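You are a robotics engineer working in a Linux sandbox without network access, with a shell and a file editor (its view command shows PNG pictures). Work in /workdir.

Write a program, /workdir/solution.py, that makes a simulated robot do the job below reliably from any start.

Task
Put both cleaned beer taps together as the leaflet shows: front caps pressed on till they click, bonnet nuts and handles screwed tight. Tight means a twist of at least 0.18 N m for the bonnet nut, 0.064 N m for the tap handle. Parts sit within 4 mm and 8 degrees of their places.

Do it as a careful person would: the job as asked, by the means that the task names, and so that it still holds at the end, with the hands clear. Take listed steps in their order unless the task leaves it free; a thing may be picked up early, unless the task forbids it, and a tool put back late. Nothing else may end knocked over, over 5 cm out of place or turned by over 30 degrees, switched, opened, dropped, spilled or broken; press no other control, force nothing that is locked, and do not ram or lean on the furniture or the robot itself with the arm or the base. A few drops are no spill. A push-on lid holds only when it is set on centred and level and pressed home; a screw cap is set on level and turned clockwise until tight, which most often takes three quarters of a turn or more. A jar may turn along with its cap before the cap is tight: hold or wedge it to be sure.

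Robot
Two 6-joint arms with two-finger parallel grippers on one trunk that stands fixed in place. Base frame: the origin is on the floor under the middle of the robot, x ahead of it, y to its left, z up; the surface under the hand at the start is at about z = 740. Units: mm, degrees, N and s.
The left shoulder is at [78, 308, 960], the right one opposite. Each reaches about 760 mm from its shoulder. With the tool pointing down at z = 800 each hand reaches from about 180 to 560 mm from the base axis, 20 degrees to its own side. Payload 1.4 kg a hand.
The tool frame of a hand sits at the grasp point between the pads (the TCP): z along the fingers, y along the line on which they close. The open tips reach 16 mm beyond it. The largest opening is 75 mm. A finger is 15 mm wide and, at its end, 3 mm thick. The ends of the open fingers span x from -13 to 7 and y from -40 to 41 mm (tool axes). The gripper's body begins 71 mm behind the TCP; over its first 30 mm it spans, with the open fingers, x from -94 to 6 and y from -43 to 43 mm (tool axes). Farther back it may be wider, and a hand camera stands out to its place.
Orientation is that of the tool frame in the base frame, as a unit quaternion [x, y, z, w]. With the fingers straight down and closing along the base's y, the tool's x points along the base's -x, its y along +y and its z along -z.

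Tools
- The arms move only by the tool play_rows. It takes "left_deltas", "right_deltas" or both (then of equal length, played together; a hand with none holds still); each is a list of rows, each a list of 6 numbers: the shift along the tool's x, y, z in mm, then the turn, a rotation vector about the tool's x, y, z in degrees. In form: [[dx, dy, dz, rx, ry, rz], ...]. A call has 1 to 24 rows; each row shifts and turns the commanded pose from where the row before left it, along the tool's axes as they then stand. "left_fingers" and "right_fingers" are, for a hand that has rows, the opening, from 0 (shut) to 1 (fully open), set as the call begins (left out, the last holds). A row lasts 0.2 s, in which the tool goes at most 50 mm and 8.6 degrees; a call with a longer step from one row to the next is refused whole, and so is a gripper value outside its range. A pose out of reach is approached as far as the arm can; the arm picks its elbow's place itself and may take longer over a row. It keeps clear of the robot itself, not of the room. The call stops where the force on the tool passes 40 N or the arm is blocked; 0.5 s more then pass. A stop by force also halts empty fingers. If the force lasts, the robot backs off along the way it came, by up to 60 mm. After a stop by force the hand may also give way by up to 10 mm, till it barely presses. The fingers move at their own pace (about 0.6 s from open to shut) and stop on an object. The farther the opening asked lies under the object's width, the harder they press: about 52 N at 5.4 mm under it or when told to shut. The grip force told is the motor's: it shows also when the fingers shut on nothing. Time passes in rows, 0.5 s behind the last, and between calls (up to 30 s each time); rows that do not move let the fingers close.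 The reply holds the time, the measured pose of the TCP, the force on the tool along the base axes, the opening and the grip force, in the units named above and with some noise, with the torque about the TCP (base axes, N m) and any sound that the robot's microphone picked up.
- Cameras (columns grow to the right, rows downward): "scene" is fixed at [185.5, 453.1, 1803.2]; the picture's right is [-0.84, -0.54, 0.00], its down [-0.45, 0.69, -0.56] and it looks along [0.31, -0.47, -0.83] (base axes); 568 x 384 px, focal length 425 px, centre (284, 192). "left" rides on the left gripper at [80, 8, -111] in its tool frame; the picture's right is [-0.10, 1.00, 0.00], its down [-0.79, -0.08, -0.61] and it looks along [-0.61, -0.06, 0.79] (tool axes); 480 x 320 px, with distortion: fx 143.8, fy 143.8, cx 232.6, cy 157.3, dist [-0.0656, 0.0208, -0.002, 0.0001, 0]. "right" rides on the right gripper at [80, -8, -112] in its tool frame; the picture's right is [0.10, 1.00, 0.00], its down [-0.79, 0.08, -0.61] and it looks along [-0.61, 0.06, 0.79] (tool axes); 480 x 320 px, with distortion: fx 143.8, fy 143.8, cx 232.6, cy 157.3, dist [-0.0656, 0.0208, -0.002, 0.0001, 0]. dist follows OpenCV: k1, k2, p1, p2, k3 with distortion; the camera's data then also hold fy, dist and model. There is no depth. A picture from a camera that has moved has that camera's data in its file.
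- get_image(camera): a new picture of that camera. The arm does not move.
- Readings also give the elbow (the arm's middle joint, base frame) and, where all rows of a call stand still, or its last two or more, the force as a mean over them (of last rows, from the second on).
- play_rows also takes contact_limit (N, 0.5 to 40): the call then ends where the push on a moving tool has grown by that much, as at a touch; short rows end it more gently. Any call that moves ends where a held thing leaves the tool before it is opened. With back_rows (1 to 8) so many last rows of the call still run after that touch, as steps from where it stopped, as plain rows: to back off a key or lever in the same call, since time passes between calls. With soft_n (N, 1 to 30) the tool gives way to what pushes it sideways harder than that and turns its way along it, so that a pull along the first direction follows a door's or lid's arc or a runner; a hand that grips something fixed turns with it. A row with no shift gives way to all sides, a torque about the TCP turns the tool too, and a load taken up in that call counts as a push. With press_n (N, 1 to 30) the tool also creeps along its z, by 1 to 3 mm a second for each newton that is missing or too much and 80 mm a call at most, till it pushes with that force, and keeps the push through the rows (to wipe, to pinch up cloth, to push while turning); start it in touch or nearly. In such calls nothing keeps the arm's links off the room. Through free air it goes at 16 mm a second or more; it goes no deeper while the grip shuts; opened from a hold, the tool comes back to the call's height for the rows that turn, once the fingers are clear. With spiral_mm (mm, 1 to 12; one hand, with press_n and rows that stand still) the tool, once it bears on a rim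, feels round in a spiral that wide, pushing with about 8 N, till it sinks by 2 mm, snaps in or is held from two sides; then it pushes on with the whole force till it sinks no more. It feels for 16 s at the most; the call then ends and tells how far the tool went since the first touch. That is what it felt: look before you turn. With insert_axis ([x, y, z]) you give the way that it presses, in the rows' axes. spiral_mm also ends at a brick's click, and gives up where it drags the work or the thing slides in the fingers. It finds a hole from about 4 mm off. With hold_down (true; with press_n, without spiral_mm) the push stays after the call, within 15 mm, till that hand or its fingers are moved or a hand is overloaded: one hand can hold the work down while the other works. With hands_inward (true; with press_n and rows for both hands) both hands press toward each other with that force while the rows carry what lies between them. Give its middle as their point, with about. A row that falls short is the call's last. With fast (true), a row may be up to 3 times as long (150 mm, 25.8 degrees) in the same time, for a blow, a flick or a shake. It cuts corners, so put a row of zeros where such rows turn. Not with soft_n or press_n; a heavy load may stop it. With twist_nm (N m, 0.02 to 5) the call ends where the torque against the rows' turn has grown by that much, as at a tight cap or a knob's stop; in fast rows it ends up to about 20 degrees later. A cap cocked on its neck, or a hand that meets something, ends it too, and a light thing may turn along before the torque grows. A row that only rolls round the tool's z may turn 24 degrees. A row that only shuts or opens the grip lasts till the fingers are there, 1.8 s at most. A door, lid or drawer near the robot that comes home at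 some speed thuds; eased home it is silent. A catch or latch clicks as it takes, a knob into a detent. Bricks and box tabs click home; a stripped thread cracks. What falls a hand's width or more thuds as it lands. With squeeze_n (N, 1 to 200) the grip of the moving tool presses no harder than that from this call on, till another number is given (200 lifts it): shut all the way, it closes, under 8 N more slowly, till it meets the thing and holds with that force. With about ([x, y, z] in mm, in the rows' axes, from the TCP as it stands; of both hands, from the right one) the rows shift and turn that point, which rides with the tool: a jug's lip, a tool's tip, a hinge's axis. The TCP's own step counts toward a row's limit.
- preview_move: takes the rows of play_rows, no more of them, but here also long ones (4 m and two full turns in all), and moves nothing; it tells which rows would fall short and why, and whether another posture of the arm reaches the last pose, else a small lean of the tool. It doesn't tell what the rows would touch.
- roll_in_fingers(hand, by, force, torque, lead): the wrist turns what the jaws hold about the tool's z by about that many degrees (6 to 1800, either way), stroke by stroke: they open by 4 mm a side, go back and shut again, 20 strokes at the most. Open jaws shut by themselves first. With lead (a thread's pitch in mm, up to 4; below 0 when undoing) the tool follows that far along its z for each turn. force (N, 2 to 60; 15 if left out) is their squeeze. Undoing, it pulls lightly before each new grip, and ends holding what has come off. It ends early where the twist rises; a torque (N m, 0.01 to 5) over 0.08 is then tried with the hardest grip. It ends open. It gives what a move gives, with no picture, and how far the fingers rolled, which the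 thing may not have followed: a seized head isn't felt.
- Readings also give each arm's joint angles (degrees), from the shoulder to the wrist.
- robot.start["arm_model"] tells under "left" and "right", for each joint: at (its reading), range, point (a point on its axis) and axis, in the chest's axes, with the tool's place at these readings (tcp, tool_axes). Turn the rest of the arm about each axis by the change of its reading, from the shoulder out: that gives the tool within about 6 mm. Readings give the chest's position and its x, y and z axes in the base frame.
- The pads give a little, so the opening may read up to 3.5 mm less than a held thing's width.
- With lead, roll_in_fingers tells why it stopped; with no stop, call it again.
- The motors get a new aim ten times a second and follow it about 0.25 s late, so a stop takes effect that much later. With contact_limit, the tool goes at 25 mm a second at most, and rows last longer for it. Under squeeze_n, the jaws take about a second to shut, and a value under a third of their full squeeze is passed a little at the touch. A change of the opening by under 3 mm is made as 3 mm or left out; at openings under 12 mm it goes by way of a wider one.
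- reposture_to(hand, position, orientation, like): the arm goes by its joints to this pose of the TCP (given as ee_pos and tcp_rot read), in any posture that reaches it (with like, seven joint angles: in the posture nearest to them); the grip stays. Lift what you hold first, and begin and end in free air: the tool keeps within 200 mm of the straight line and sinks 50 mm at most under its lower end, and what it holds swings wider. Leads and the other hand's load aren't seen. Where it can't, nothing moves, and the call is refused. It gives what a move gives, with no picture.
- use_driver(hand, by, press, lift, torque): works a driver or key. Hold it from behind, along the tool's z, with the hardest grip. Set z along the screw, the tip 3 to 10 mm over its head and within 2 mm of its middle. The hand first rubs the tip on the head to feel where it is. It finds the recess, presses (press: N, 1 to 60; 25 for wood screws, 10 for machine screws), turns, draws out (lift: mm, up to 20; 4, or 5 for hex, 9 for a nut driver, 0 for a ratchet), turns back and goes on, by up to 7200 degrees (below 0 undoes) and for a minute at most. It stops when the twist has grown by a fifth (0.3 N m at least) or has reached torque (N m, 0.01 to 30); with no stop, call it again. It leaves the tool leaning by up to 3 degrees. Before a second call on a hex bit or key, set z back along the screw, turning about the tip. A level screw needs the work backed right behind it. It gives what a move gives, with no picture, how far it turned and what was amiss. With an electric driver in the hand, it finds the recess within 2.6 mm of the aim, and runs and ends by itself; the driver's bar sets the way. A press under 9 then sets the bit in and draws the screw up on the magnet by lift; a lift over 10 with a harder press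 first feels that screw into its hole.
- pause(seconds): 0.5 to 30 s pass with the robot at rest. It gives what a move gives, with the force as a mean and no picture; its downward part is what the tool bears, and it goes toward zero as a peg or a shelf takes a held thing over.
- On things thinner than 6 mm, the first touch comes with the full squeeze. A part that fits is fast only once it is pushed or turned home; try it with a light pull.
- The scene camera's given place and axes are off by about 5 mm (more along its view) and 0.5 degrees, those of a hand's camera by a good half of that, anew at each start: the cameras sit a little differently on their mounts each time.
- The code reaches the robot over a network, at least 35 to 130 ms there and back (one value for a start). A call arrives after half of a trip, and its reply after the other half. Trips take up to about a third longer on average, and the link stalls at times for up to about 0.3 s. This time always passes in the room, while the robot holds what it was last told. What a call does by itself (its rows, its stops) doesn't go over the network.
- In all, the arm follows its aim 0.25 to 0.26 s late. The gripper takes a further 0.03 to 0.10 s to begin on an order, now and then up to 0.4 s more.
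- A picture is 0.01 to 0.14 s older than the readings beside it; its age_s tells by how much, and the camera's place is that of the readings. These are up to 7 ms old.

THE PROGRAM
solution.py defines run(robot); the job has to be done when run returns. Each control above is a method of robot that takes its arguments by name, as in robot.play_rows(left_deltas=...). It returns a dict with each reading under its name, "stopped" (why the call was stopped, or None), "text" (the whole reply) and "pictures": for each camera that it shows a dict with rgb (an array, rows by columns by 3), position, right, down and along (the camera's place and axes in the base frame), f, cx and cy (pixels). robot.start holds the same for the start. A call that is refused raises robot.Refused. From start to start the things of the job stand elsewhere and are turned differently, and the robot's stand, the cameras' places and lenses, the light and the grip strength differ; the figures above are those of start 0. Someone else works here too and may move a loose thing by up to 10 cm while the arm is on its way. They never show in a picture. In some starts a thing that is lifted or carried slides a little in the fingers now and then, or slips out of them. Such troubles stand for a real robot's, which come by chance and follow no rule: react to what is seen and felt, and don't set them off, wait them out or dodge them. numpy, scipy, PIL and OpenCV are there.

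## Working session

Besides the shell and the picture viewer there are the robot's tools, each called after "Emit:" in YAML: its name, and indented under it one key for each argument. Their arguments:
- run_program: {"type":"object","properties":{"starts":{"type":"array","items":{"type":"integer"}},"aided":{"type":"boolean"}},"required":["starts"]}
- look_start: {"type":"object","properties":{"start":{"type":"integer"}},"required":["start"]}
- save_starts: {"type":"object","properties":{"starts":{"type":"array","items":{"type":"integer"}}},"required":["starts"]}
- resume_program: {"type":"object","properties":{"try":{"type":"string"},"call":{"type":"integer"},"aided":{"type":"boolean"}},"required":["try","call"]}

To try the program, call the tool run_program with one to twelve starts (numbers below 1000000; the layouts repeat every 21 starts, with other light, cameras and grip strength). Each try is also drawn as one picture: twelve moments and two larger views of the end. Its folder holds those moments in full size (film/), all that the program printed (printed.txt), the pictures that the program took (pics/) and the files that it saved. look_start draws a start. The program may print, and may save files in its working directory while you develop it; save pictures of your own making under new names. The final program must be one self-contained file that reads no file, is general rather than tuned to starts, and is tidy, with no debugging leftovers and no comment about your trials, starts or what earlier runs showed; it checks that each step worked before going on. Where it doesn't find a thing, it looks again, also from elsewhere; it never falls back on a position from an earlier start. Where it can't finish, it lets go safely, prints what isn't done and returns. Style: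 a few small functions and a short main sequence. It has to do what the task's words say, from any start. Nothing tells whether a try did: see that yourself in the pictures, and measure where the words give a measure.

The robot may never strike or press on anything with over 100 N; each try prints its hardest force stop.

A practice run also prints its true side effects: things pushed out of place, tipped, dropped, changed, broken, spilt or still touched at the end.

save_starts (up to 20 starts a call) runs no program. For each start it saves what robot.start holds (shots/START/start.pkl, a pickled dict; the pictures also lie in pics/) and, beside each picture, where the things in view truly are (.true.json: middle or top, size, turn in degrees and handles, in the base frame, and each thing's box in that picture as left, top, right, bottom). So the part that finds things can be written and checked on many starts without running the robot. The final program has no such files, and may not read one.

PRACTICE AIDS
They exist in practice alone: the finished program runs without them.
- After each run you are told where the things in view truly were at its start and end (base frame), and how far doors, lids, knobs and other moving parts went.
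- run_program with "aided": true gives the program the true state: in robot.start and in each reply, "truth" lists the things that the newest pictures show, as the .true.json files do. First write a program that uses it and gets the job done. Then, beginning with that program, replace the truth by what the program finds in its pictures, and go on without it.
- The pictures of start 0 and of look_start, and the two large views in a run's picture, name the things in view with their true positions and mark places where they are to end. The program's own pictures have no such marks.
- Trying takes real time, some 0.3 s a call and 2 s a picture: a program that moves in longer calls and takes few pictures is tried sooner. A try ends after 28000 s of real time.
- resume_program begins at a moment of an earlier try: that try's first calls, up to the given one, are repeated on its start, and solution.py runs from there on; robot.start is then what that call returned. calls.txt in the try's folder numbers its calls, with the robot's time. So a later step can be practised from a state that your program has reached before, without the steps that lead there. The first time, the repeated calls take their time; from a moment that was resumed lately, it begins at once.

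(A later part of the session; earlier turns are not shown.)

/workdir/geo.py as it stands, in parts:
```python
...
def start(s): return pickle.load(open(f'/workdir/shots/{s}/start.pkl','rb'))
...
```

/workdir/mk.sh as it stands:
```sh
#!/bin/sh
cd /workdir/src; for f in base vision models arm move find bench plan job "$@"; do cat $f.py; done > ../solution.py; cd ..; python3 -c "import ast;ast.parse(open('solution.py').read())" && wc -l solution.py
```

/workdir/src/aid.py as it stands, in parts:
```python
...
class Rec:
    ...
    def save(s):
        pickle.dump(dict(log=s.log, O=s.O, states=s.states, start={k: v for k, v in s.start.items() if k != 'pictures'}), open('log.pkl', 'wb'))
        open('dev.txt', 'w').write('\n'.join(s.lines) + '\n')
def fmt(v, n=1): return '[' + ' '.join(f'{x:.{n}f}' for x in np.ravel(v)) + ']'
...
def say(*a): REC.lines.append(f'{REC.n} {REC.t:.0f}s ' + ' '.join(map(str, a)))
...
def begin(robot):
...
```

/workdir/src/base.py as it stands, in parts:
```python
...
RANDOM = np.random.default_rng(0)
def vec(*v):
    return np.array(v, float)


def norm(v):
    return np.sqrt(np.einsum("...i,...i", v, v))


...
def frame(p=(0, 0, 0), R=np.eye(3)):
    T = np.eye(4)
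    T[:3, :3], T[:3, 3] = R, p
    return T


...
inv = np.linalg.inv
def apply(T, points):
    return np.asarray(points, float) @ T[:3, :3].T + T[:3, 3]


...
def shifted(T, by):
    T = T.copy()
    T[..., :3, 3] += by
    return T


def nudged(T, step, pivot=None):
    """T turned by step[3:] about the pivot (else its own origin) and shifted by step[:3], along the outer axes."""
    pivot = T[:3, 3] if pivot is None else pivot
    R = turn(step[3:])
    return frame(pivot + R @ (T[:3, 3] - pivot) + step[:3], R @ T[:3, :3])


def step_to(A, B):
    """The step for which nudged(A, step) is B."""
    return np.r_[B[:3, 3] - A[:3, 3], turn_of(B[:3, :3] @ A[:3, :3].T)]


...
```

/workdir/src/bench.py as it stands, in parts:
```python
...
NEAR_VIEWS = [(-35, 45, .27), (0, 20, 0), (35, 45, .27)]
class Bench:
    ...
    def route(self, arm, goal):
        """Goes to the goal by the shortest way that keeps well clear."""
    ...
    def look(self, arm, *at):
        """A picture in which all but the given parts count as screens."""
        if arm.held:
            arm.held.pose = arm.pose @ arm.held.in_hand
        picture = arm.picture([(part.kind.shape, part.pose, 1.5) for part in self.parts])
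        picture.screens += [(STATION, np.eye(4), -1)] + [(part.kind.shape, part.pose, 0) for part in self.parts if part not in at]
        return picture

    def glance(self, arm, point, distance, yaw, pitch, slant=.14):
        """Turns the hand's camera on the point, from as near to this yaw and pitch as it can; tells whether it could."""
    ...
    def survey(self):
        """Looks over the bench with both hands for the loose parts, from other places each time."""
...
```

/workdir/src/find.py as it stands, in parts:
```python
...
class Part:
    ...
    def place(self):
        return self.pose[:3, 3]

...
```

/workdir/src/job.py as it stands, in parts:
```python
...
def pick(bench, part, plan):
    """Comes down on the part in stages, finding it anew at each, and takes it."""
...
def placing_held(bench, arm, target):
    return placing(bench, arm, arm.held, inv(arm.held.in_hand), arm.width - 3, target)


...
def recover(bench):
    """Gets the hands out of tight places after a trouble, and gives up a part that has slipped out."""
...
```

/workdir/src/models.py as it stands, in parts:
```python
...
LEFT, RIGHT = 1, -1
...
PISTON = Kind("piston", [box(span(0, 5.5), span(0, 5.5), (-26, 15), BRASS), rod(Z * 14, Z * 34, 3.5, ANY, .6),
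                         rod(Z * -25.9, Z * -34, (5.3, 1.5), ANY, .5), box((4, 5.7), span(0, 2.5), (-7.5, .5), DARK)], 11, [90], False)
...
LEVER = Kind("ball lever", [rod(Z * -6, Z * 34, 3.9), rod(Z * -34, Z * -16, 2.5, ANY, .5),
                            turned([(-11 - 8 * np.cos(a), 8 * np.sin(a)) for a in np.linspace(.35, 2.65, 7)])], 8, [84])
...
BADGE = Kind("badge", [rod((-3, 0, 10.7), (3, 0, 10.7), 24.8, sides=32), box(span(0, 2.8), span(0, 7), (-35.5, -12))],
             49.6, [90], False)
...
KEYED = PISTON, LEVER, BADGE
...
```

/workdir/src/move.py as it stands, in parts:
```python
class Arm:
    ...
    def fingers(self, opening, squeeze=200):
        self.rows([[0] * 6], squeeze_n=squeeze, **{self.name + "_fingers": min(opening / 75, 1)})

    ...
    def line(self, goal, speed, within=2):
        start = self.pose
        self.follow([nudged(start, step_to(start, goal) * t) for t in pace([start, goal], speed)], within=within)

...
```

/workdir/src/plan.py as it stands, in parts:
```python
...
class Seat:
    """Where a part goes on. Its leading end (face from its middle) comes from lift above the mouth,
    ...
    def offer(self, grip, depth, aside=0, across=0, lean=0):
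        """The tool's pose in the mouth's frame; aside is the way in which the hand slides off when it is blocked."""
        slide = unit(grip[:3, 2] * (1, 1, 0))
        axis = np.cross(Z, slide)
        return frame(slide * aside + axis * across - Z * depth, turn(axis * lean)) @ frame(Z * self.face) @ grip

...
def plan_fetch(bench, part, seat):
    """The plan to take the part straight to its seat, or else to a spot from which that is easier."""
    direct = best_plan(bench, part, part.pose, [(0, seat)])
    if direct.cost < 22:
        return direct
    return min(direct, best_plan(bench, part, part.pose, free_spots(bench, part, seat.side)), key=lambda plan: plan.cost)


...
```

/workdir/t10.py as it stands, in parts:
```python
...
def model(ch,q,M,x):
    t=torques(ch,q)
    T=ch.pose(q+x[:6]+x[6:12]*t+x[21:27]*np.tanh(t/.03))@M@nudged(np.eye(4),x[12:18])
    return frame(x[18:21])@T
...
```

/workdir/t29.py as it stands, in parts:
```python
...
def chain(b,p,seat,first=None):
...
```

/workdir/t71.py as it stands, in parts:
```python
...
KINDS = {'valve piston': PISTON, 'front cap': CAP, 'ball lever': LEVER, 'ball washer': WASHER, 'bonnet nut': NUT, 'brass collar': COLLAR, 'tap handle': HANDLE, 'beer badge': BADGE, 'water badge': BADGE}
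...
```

```bash
cd /workdir
cat > src/e14.py <<'EOF'

def run(robot):
    try:
        bench, steps = begin(robot); bench.survey(); high = int(abs(robot.start['left_ee_pos'][0]) * 10) % 2
        for kind in (LEVER, BADGE, PISTON):
            for side in (LEFT, RIGHT):
                seat = Seat(kind, side)
                try:
                    part = min([p for p in bench.parts if p.kind is kind], key=lambda p: -side * p.place[1])
                    if part.place[1] * side < 0: continue
                    plan = plan_fetch(bench, part, seat); arm = plan.arm; pick(bench, part, plan)
                    if (side > 0) == high:
                        T = placing_held(bench, arm, seat)[1] @ seat.offer(inv(part.in_hand), -seat.lift)
                        bench.route(arm, shifted(nudged(arm.pose, step_to(arm.pose, T) * RANDOM.uniform(.3, .7)), vec(-40, 0, 30)))
                    else: arm.line(shifted(arm.pose, -Z * 8), 5)
                    say('DROP', kind.name, fmt((arm.pose @ part.in_hand)[:3, 3]))
                    arm.fingers(arm.width + 12); arm.held = part.in_hand = None; bench.parts.remove(part)
                    arm.line(shifted(arm.pose, vec(-30, 0, 60)), 20)
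                except Trouble as t: say('TROUBLE', t); recover(bench)
        bench.survey(); T = {}
        for n, name, kw, r in REC.log[-40:]:
            for t in r.get('truth', []):
                if KINDS.get(t['name']) in KEYED: T[t['name'], tuple(np.round(t['centre'], -1))] = t
        for t in T.values():
            kind, c = KINDS[t['name']], t['centre'] - REC.O; part = Part(kind, frame(c))
            arm = min(bench.arms.values(), key=lambda arm: norm(part.place - apply(arm.model.base, arm.chain.points[0]))); n = REC.n
            if c[2] > -5: [bench.look(arm, *bench.parts) for view in NEAR_VIEWS if bench.glance(arm, part.place, 120 + kind.half, *view)]
            say('NEAR', n, t); print(t['name'], fmt(c, 0), round(t['yaw']), round(t.get('tilt', 0)), end='; ')
    except Exception: traceback.print_exc()
    REC.save()
EOF
./mk.sh aid e14
```

```text
1704 solution.py
```

Emit:
run_program:
  starts: [105,107,110,115,118,119,121,122]
  aided: true

```text
start 105: the program ran to its end; ended at 443 s after 246 calls; force stops 0; side effects: none; picture: runs/032_start105/film.png
truly, at the start (base frame, mm): valve piston middle [425.0, 260.0, 767.0], turned -90.0 degrees; ball lever middle [495.0, 260.0, 788.0], turned -90.0 degrees; brass collar middle [399.0, 56.0, 746.0], turned -64.0 degrees; beer badge middle [567.0, 160.0, 787.0], turned -90.0 degrees; valve piston middle [425.0, -340.0, 767.0], turned -90.0 degrees; ball lever middle [495.0, -340.0, 788.0], turned -90.0 degrees; brass collar middle [415.0, -527.0, 746.0], turned -25.0 degrees; water badge middle [567.0, -440.0, 787.0], turned -90.0 degrees; front cap middle [446.0, 134.0, 763.0], turned -105.0 degrees; bonnet nut middle [520.0, 188.0, 761.0], turned -57.0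 degrees; tap handle middle [567.0, 260.0, 797.0], turned -90.0 degrees; front cap middle [478.0, -395.0, 763.0], turned -74.0 degrees; bonnet nut middle [499.0, -456.0, 761.0], turned -151.0 degrees; tap handle middle [583.0, -319.0, 761.0], turned 31.0 degrees
truly, at the end (base frame, mm): valve piston middle [422.0, 234.0, 755.0], turned -130.0 degrees; ball lever middle [495.0, 260.0, 788.0], turned -90.0 degrees; brass collar middle [399.0, 56.0, 746.0], turned -64.0 degrees; beer badge middle [567.0, 160.0, 787.0], turned -90.0 degrees; valve piston middle [406.0, -281.0, 745.0], turned -44.0 degrees; ball lever middle [489.0, -278.0, 750.0], turned -19.0 degrees; ball washer middle [478.0, -24.0, 746.0], turned -47.0 degrees; brass collar middle [415.0, -527.0, 746.0], turned -25.0 degrees; water badge middle [576.0, -367.0, 753.0], turned -109.0 degrees; front cap middle [446.0, 134.0, 763.0], turned -105.0 degrees; bonnet nut middle [520.0, 188.0, 761.0], turned -57.0 degrees; tap handle middle [567.0, 260.0, 797.0], turned -90.0 degrees; front cap middle [478.0, -395.0, 763.0], turned -74.0 degrees; bonnet nut middle [499.0, -456.0, 761.0], turned -151.0 degrees; tap handle middle [603.0, -307.0, 761.0], turned 23.0 degrees; leaflet middle [776.0, -497.0, 873.0], turned -99.0 degrees
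valve piston [-133 334 15] -130 0; ball lever [-60 360 48] -90 0; beer badge [12 260 47] -90 0; valve piston [-130 -241 28] -90 10; ball lever [-66 -178 10] -19 80; water badge [21 -267 13] -109 90; valve piston [-129 -241 57] -90 10; valve piston [-155 -185 99] -90 7; valve piston [-150 -183 7] -106 80; valve piston [-149 -181 5] -44 90;

start 107: the program ran to its end; ended at 448 s after 248 calls; force stops 0; side effects: none; picture: runs/032_start107/film.png
truly, at the start (base frame, mm): valve piston middle [375.0, 310.0, 767.0], turned -90.0 degrees; ball lever middle [445.0, 310.0, 788.0], turned -90.0 degrees; brass collar middle [513.0, 400.0, 746.0], turned 74.0 degrees; beer badge middle [517.0, 210.0, 787.0], turned -90.0 degrees; valve piston middle [375.0, -290.0, 767.0], turned -90.0 degrees; ball lever middle [445.0, -290.0, 788.0], turned -90.0 degrees; ball washer middle [498.0, -537.0, 746.0], turned 69.0 degrees; brass collar middle [612.0, -489.0, 746.0], turned -75.0 degrees; water badge middle [517.0, -390.0, 787.0], turned -90.0 degrees; front cap middle [397.0, 216.0, 763.0], turned -98.0 degrees; bonnet nut middle [454.0, 226.0, 761.0], turned -87.0 degrees; tap handle middle [517.0, 294.0, 761.0], turned 96.0 degrees; front cap middle [362.0, -376.0, 763.0], turned -101.0 degrees; bonnet nut middle [437.0, -364.0, 761.0], turned -165.0 degrees; tap handle middle [517.0, -290.0, 797.0], turned -90.0 degrees
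truly, at the end (base frame, mm): valve piston middle [375.0, 134.0, 745.0], turned 121.0 degrees; ball lever middle [381.0, 192.0, 757.0], turned 112.0 degrees; ball washer middle [458.0, -56.0, 746.0], turned 30.0 degrees; brass collar middle [513.0, 400.0, 746.0], turned 74.0 degrees; beer badge middle [506.0, 85.0, 765.0], turned -92.0 degrees; valve piston middle [369.0, -262.0, 755.0], turned -44.0 degrees; ball lever middle [445.0, -290.0, 788.0], turned -91.0 degrees; ball washer middle [498.0, -537.0, 746.0], turned 69.0 degrees; brass collar middle [612.0, -489.0, 746.0], turned -75.0 degrees; water badge middle [517.0, -390.0, 787.0], turned -89.0 degrees; front cap middle [398.0, 218.0, 764.0], turned -97.0 degrees; bonnet nut middle [454.0, 226.0, 761.0], turned -87.0 degrees; tap handle middle [517.0, 294.0, 761.0], turned 96.0 degrees; front cap middle [362.0, -376.0, 763.0], turned -101.0 degrees; bonnet nut middle [437.0, -364.0, 761.0], turned -165.0 degrees; tap handle middle [517.0, -290.0, 797.0], turned -90.0 degrees
valve piston [-130 184 5] 121 90; ball lever [-124 242 17] 112 95; beer badge [1 135 25] -92 56; valve piston [-129 -240 28] -91 4; ball lever [-60 -240 48] -91 0; water badge [12 -340 47] -89 0; valve piston [-128 -240 58] -91 4; valve piston [-130 -240 49] -91 4; valve piston [-136 -212 15] -44 0;

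start 110: the program ran to its end; ended at 414 s after 226 calls; force stops 0; side effects: none; picture: runs/032_start110/film.png
truly, at the start (base frame, mm): valve piston middle [375.0, 310.0, 767.0], turned -90.0 degrees; ball lever middle [445.0, 310.0, 788.0], turned -90.0 degrees; ball washer middle [418.0, 51.0, 746.0], turned 60.0 degrees; brass collar middle [379.0, -34.0, 746.0], turned -75.0 degrees; beer badge middle [517.0, 210.0, 787.0], turned -90.0 degrees; valve piston middle [375.0, -290.0, 767.0], turned -90.0 degrees; ball lever middle [445.0, -290.0, 788.0], turned -90.0 degrees; ball washer middle [528.0, -476.0, 746.0], turned -15.0 degrees; brass collar middle [278.0, -358.0, 746.0], turned 21.0 degrees; water badge middle [517.0, -390.0, 787.0], turned -90.0 degrees; front cap middle [373.0, 225.0, 763.0], turned -111.0 degrees; bonnet nut middle [443.0, 199.0, 761.0], turned 32.0 degrees; tap handle middle [517.0, 310.0, 797.0], turned -90.0 degrees; front cap middle [431.0, -390.0, 763.0], turned -106.0 degrees; bonnet nut middle [451.0, -338.0, 761.0], turned 83.0 degrees; tap handle middle [517.0, -290.0, 797.0], turned -90.0 degrees
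truly, at the end (base frame, mm): valve piston middle [347.0, 171.0, 755.0], turned 10.0 degrees; ball lever middle [377.0, 119.0, 747.0], turned 130.0 degrees; ball washer middle [418.0, 51.0, 746.0], turned 60.0 degrees; brass collar middle [379.0, -34.0, 746.0], turned -75.0 degrees; beer badge middle [497.0, -36.0, 767.0], turned -92.0 degrees; valve piston middle [373.0, -290.0, 767.0], turned -91.0 degrees; ball lever middle [445.0, -290.0, 788.0], turned -90.0 degrees; ball washer middle [528.0, -476.0, 746.0], turned -15.0 degrees; brass collar middle [278.0, -358.0, 746.0], turned 21.0 degrees; water badge middle [517.0, -390.0, 787.0], turned -90.0 degrees; front cap middle [375.0, 228.0, 764.0], turned -89.0 degrees; bonnet nut middle [443.0, 199.0, 761.0], turned 32.0 degrees; tap handle middle [517.0, 310.0, 797.0], turned -90.0 degrees; front cap middle [431.0, -390.0, 763.0], turned -106.0 degrees; bonnet nut middle [451.0, -338.0, 761.0], turned 83.0 degrees; tap handle middle [517.0, -290.0, 797.0], turned -90.0 degrees
valve piston [-158 221 15] 10 90; ball lever [-128 169 7] 130 95; beer badge [-8 14 27] -92 65; valve piston [-130 -240 28] -91 0; ball lever [-60 -240 48] -90 0; water badge [12 -340 47] -90 0; valve piston [-130 -240 57] -91 0; valve piston [-132 -240 49] -91 1; valve piston [-132 -240 27] -91 0;

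start 115: the program ran to its end; ended at 426 s after 228 calls; force stops 0; side effects: none; picture: runs/032_start115/film.png
truly, at the start (base frame, mm): valve piston middle [425.0, 360.0, 767.0], turned -90.0 degrees; ball lever middle [495.0, 360.0, 788.0], turned -90.0 degrees; brass collar middle [386.0, -29.0, 746.0], turned -178.0 degrees; beer badge middle [567.0, 260.0, 787.0], turned -90.0 degrees; valve piston middle [425.0, -240.0, 767.0], turned -90.0 degrees; ball lever middle [495.0, -240.0, 788.0], turned -90.0 degrees; ball washer middle [421.0, -437.0, 746.0], turned 65.0 degrees; brass collar middle [512.0, -138.0, 746.0], turned -33.0 degrees; water badge middle [567.0, -340.0, 787.0], turned -90.0 degrees; front cap middle [431.0, 242.0, 763.0], turned -70.0 degrees; bonnet nut middle [489.0, 269.0, 761.0], turned -126.0 degrees; tap handle middle [581.0, 326.0, 761.0], turned -1.0 degrees; front cap middle [418.0, -336.0, 763.0], turned -68.0 degrees; bonnet nut middle [477.0, -312.0, 761.0], turned -80.0 degrees; tap handle middle [567.0, -240.0, 797.0], turned -90.0 degrees
truly, at the end (base frame, mm): valve piston middle [386.0, 99.0, 745.0], turned -72.0 degrees; ball lever middle [498.0, 223.0, 757.0], turned 0.0 degrees; brass collar middle [386.0, -29.0, 746.0], turned -178.0 degrees; beer badge middle [546.0, 254.0, 766.0], turned 65.0 degrees; valve piston middle [422.0, -240.0, 767.0], turned -91.0 degrees; ball lever middle [539.0, -232.0, 757.0], turned 48.0 degrees; ball washer middle [421.0, -437.0, 746.0], turned 65.0 degrees; brass collar middle [512.0, -138.0, 746.0], turned -33.0 degrees; water badge middle [565.0, -340.0, 788.0], turned -90.0 degrees; front cap middle [419.0, 276.0, 763.0], turned 108.0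 degrees; bonnet nut middle [489.0, 271.0, 761.0], turned -126.0 degrees; tap handle middle [581.0, 326.0, 761.0], turned -1.0 degrees; front cap middle [418.0, -336.0, 763.0], turned -68.0 degrees; bonnet nut middle [477.0, -312.0, 761.0], turned -80.0 degrees; tap handle middle [567.0, -240.0, 797.0], turned -90.0 degrees
valve piston [-169 99 5] -72 180; ball lever [-57 223 17] 0 95; beer badge [-6 254 43] 90 146; valve piston [-133 -240 27] -91 0; ball lever [-16 -232 17] 48 95; water badge [10 -340 48] -90 4; valve piston [-129 -242 59] -91 10; valve piston [-134 -242 48] -91 10;

start 118: the program ran to its end; ended at 465 s after 250 calls; force stops 0; side effects: none; picture: runs/032_start118/film.png
truly, at the start (base frame, mm): valve piston middle [375.0, 360.0, 767.0], turned -90.0 degrees; ball lever middle [445.0, 360.0, 788.0], turned -90.0 degrees; ball washer middle [288.0, 178.0, 746.0], turned -141.0 degrees; brass collar middle [439.0, 4.0, 746.0], turned 142.0 degrees; beer badge middle [517.0, 260.0, 787.0], turned -90.0 degrees; valve piston middle [375.0, -240.0, 767.0], turned -90.0 degrees; ball lever middle [445.0, -240.0, 788.0], turned -90.0 degrees; ball washer middle [556.0, -232.0, 756.0], turned 31.0 degrees; brass collar middle [460.0, -471.0, 746.0], turned -83.0 degrees; water badge middle [517.0, -340.0, 787.0], turned -90.0 degrees; front cap middle [469.0, 245.0, 763.0], turned -97.0 degrees; bonnet nut middle [404.0, 251.0, 761.0], turned -92.0 degrees; tap handle middle [518.0, 324.0, 761.0], turned 28.0 degrees; front cap middle [481.0, -309.0, 763.0], turned -69.0 degrees; bonnet nut middle [384.0, -356.0, 761.0], turned -96.0 degrees; tap handle middle [517.0, -240.0, 797.0], turned -90.0 degrees
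truly, at the end (base frame, mm): ball washer middle [288.0, 178.0, 746.0], turned -141.0 degrees; brass collar middle [438.0, 4.0, 746.0], turned 142.0 degrees; beer badge middle [574.0, 254.0, 750.0], turned -89.0 degrees; valve piston middle [357.0, -169.0, 745.0], turned -90.0 degrees; ball lever middle [440.0, -178.0, 750.0], turned -93.0 degrees; ball washer middle [556.0, -232.0, 756.0], turned 31.0 degrees; brass collar middle [460.0, -471.0, 746.0], turned -83.0 degrees; water badge middle [465.0, 23.0, 749.0], turned -162.0 degrees; front cap middle [469.0, 245.0, 763.0], turned -97.0 degrees; tap handle middle [518.0, 324.0, 761.0], turned 28.0 degrees; front cap middle [481.0, -309.0, 763.0], turned -69.0 degrees; bonnet nut middle [384.0, -356.0, 761.0], turned -96.0 degrees; tap handle middle [517.0, -240.0, 797.0], turned -90.0 degrees; leaflet middle [769.0, -347.0, 873.0], turned -90.0 degrees
valve piston [-132 359 27] -90 0; ball lever [-60 360 48] -90 0; beer badge [69 254 10] -89 102; valve piston [-130 -240 28] -91 0; ball lever [-65 -178 10] -93 80; water badge [-40 23 9] -162 85; valve piston [-129 -240 58] -91 0; valve piston [-148 -169 104] -90 0; valve piston [-148 -169 6] -90 0; valve piston [-148 -169 5] -90 0;

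start 119: the program ran to its end; ended at 426 s after 231 calls; force stops 0; side effects: none; picture: runs/032_start119/film.png
truly, at the start (base frame, mm): valve piston middle [375.0, 310.0, 767.0], turned -90.0 degrees; ball lever middle [445.0, 310.0, 788.0], turned -90.0 degrees; ball washer middle [413.0, 4.0, 746.0], turned 91.0 degrees; brass collar middle [432.0, 419.0, 746.0], turned 77.0 degrees; beer badge middle [517.0, 210.0, 787.0], turned -90.0 degrees; valve piston middle [375.0, -290.0, 767.0], turned -90.0 degrees; ball lever middle [445.0, -290.0, 788.0], turned -90.0 degrees; ball washer middle [432.0, -167.0, 746.0], turned -36.0 degrees; brass collar middle [408.0, -127.0, 746.0], turned -19.0 degrees; water badge middle [517.0, -390.0, 787.0], turned -90.0 degrees; front cap middle [414.0, 215.0, 763.0], turned -118.0 degrees; bonnet nut middle [473.0, 201.0, 761.0], turned -85.0 degrees; tap handle middle [521.0, 280.0, 761.0], turned -164.0 degrees; front cap middle [358.0, -363.0, 763.0], turned -92.0 degrees; bonnet nut middle [447.0, -399.0, 761.0], turned -49.0 degrees; tap handle middle [517.0, -290.0, 797.0], turned -90.0 degrees
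truly, at the end (base frame, mm): valve piston middle [353.0, 212.0, 755.0], turned -89.0 degrees; ball lever middle [439.0, 177.0, 757.0], turned 19.0 degrees; brass collar middle [432.0, 419.0, 746.0], turned 77.0 degrees; beer badge middle [497.0, 139.0, 775.0], turned -91.0 degrees; valve piston middle [372.0, -217.0, 745.0], turned -128.0 degrees; ball lever middle [503.0, -295.0, 757.0], turned -135.0 degrees; ball washer middle [432.0, -167.0, 746.0], turned -36.0 degrees; brass collar middle [408.0, -127.0, 746.0], turned -19.0 degrees; water badge middle [483.0, -389.0, 774.0], turned -91.0 degrees; front cap middle [414.0, 215.0, 763.0], turned -118.0 degrees; bonnet nut middle [473.0, 201.0, 761.0], turned -85.0 degrees; tap handle middle [521.0, 280.0, 761.0], turned -164.0 degrees; front cap middle [358.0, -363.0, 763.0], turned -92.0 degrees; bonnet nut middle [447.0, -399.0, 761.0], turned -49.0 degrees; tap handle middle [517.0, -290.0, 797.0], turned -91.0 degrees; leaflet middle [752.0, -334.0, 873.0], turned -91.0 degrees
valve piston [-152 262 15] -89 0; ball lever [-66 227 17] 19 95; beer badge [-8 189 35] -91 0; valve piston [-130 -241 28] -91 0; ball lever [-2 -245 17] -135 95; water badge [-22 -339 34] -91 86; valve piston [-129 -240 59] -91 0; valve piston [-132 -241 49] -91 1; valve piston [-133 -167 5] -128 90;

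start 121: the program ran to its end; ended at 424 s after 244 calls; force stops 0; side effects: none; picture: runs/032_start121/film.png
truly, at the start (base frame, mm): valve piston middle [375.0, 310.0, 767.0], turned -90.0 degrees; ball lever middle [445.0, 310.0, 788.0], turned -90.0 degrees; brass collar middle [369.0, 43.0, 746.0], turned 7.0 degrees; beer badge middle [517.0, 210.0, 787.0], turned -90.0 degrees; valve piston middle [375.0, -290.0, 767.0], turned -90.0 degrees; ball lever middle [445.0, -290.0, 788.0], turned -90.0 degrees; brass collar middle [513.0, -447.0, 756.0], turned 170.0 degrees; water badge middle [517.0, -390.0, 787.0], turned -90.0 degrees; front cap middle [375.0, 220.0, 763.0], turned -82.0 degrees; bonnet nut middle [457.0, 180.0, 761.0], turned 1.0 degrees; tap handle middle [500.0, 300.0, 761.0], turned 100.0 degrees; front cap middle [408.0, -341.0, 763.0], turned -91.0 degrees; bonnet nut middle [389.0, -404.0, 761.0], turned -105.0 degrees; tap handle middle [514.0, -333.0, 761.0], turned 142.0 degrees
truly, at the end (base frame, mm): valve piston middle [361.0, 172.0, 755.0], turned -88.0 degrees; ball lever middle [433.0, 200.0, 757.0], turned 9.0 degrees; ball washer middle [518.0, 118.0, 746.0], turned -164.0 degrees; brass collar middle [369.0, 43.0, 746.0], turned 7.0 degrees; beer badge middle [501.0, 167.0, 769.0], turned -87.0 degrees; valve piston middle [376.0, -290.0, 767.0], turned -89.0 degrees; ball lever middle [444.0, -290.0, 788.0], turned -86.0 degrees; ball washer middle [459.0, -122.0, 746.0], turned 26.0 degrees; brass collar middle [513.0, -447.0, 756.0], turned 170.0 degrees; water badge middle [517.0, -390.0, 787.0], turned -90.0 degrees; front cap middle [375.0, 220.0, 763.0], turned -82.0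 degrees; bonnet nut middle [457.0, 180.0, 761.0], turned 1.0 degrees; tap handle middle [504.0, 301.0, 761.0], turned 20.0 degrees; front cap middle [408.0, -341.0, 763.0], turned -91.0 degrees; bonnet nut middle [389.0, -404.0, 761.0], turned -105.0 degrees; tap handle middle [514.0, -333.0, 761.0], turned 142.0 degrees
valve piston [-144 222 15] -88 0; ball lever [-72 250 17] 9 95; beer badge [-4 217 29] -87 58; valve piston [-129 -240 27] -89 0; ball lever [-61 -240 48] -86 0; water badge [12 -340 47] -90 0; valve piston [-128 -240 58] -91 3; valve piston [-129 -240 50] -91 3;

start 122: the program ran to its end; ended at 175 s after 115 calls; force stops 0; side effects: none; picture: runs/032_start122/film.png
truly, at the start (base frame, mm): valve piston middle [425.0, 210.0, 767.0], turned -90.0 degrees; ball lever middle [495.0, 210.0, 788.0], turned -90.0 degrees; brass collar middle [441.0, -217.0, 746.0], turned -148.0 degrees; beer badge middle [567.0, 110.0, 787.0], turned -90.0 degrees; valve piston middle [425.0, -390.0, 767.0], turned -90.0 degrees; ball lever middle [495.0, -390.0, 788.0], turned -90.0 degrees; ball washer middle [450.0, -588.0, 746.0], turned 114.0 degrees; brass collar middle [475.0, -91.0, 746.0], turned 11.0 degrees; water badge middle [567.0, -490.0, 787.0], turned -90.0 degrees; front cap middle [431.0, 116.0, 763.0], turned -96.0 degrees; bonnet nut middle [495.0, 151.0, 761.0], turned -29.0 degrees; tap handle middle [567.0, 210.0, 797.0], turned -90.0 degrees; front cap middle [477.0, -504.0, 763.0], turned -74.0 degrees; bonnet nut middle [497.0, -450.0, 761.0], turned -103.0 degrees; tap handle middle [567.0, -390.0, 797.0], turned -90.0 degrees
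truly, at the end (base frame, mm): valve piston middle [425.0, 210.0, 767.0], turned -90.0 degrees; ball lever middle [495.0, 210.0, 788.0], turned -90.0 degrees; ball washer middle [523.0, 102.0, 756.0], turned -31.0 degrees; brass collar middle [441.0, -217.0, 746.0], turned -148.0 degrees; beer badge middle [567.0, 110.0, 787.0], turned -90.0 degrees; valve piston middle [408.0, -322.0, 745.0], turned -52.0 degrees; ball lever middle [487.0, -240.0, 747.0], turned 72.0 degrees; ball washer middle [450.0, -588.0, 746.0], turned 114.0 degrees; brass collar middle [475.0, -91.0, 746.0], turned 11.0 degrees; water badge middle [551.0, -370.0, 786.0], turned -94.0 degrees; front cap middle [431.0, 116.0, 763.0], turned -96.0 degrees; bonnet nut middle [495.0, 151.0, 761.0], turned -29.0 degrees; tap handle middle [567.0, 210.0, 797.0], turned -90.0 degrees; front cap middle [477.0, -504.0, 763.0], turned -74.0 degrees; bonnet nut middle [497.0, -450.0, 761.0], turned -103.0 degrees; tap handle middle [567.0, -390.0, 797.0], turned -90.0 degrees
Traceback (most recent call last):
  File "solution.py", line 1694, in run
    bench.survey(); T = {}
    ~~~~~~~~~~~~^^
  File "solution.py", line 1591, in g
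    r = f(*a, **k)
  File "solution.py", line 1008, in survey
    self.travel(arm, arm.home)
    ~~~~~~~~~~~^^^^^^^^^^^^^^^
  File "solution.py", line 979, in travel
    self.route(other, other.aside)
    ~~~~~~~~~~^^^^^^^^^^^^^^^^^^^^
  File "solution.py", line 960, in route
    leaving, coming = stops(start, arm.q), stops(goal, arm.model.solve(goal))
                                                       ~~~~~~~~~~~~~~~^^^^^^
  File "solution.py", line 534, in solve
    raise Trouble("a pose is out of reach")
<run_path>.Trouble: a pose is out of reach
```

```bash
cd /workdir && ls src runs | head -120 && wc -l src/*.py
```

```text
runs:
002_start1
003_start10
005_start17
005_start3
006_start3
007_start17
007_start3
008_start10
008_start17
008_start3
008_start9
009_start0
009_start13
009_start2
009_start4
010_start0
010_start1
010_start17
011_start0
011_start1
012_start0
012_start1
012_start10
013_start1
014_start10
015_start1
016_start1
017_start1
018_start1
019_start1
020_start1
021_start1
022_start1
023_start1
024_start1
025_start1
026_start1
027_start45
027_start46
027_start49
027_start50
027_start51
027_start53
027_start54
027_start57
027_start58
027_start61
028_start64
028_start66
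028_start67
028_start69
028_start70
028_start71
028_start72
028_start75
028_start78
028_start79
028_start81
028_start82
029_start101
029_start84
029_start89
029_start94
030_start106
030_start108
030_start109
030_start111
030_start112
030_start113
030_start114
030_start116
030_start117
030_start120
030_start123
030_start124
031_start109
031_start111
031_start112
031_start113
031_start114
031_start117
031_start120
031_start123
032_start105
032_start107
032_start110
032_start115
032_start118
032_start119
032_start121
032_start122

src:
aid.py
aid5.py
arm.py
arm0.py
base.py
bench.py
e1.py
e10.py
e11.py
e12.py
e13.py
e14.py
e2.py
e3.py
e4.py
e5.py
e6.py
e7.py
e8.py
e9.py
find.py
job.py
job0.py
m0.py
models.py
move.py
   126 src/aid.py
    37 src/aid5.py
   145 src/arm.py
   142 src/arm0.py
    98 src/base.py
   150 src/bench.py
    28 src/e1.py
    30 src/e10.py
    19 src/e11.py
    31 src/e12.py
    41 src/e13.py
    30 src/e14.py
    37 src/e2.py
    47 src/e3.py
    46 src/e4.py
    32 src/e5.py
    34 src/e6.py
    28 src/e7.py
    39 src/e8.py
    35 src/e9.py
   192 src/find.py
   311 src/job.py
   103 src/job0.py
    11 src/m0.py
   113 src/models.py
   157 src/move.py
   172 src/plan.py
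    19 src/rec.py
     2 src/st.py
   210 src/vision.py
  2465 total
```

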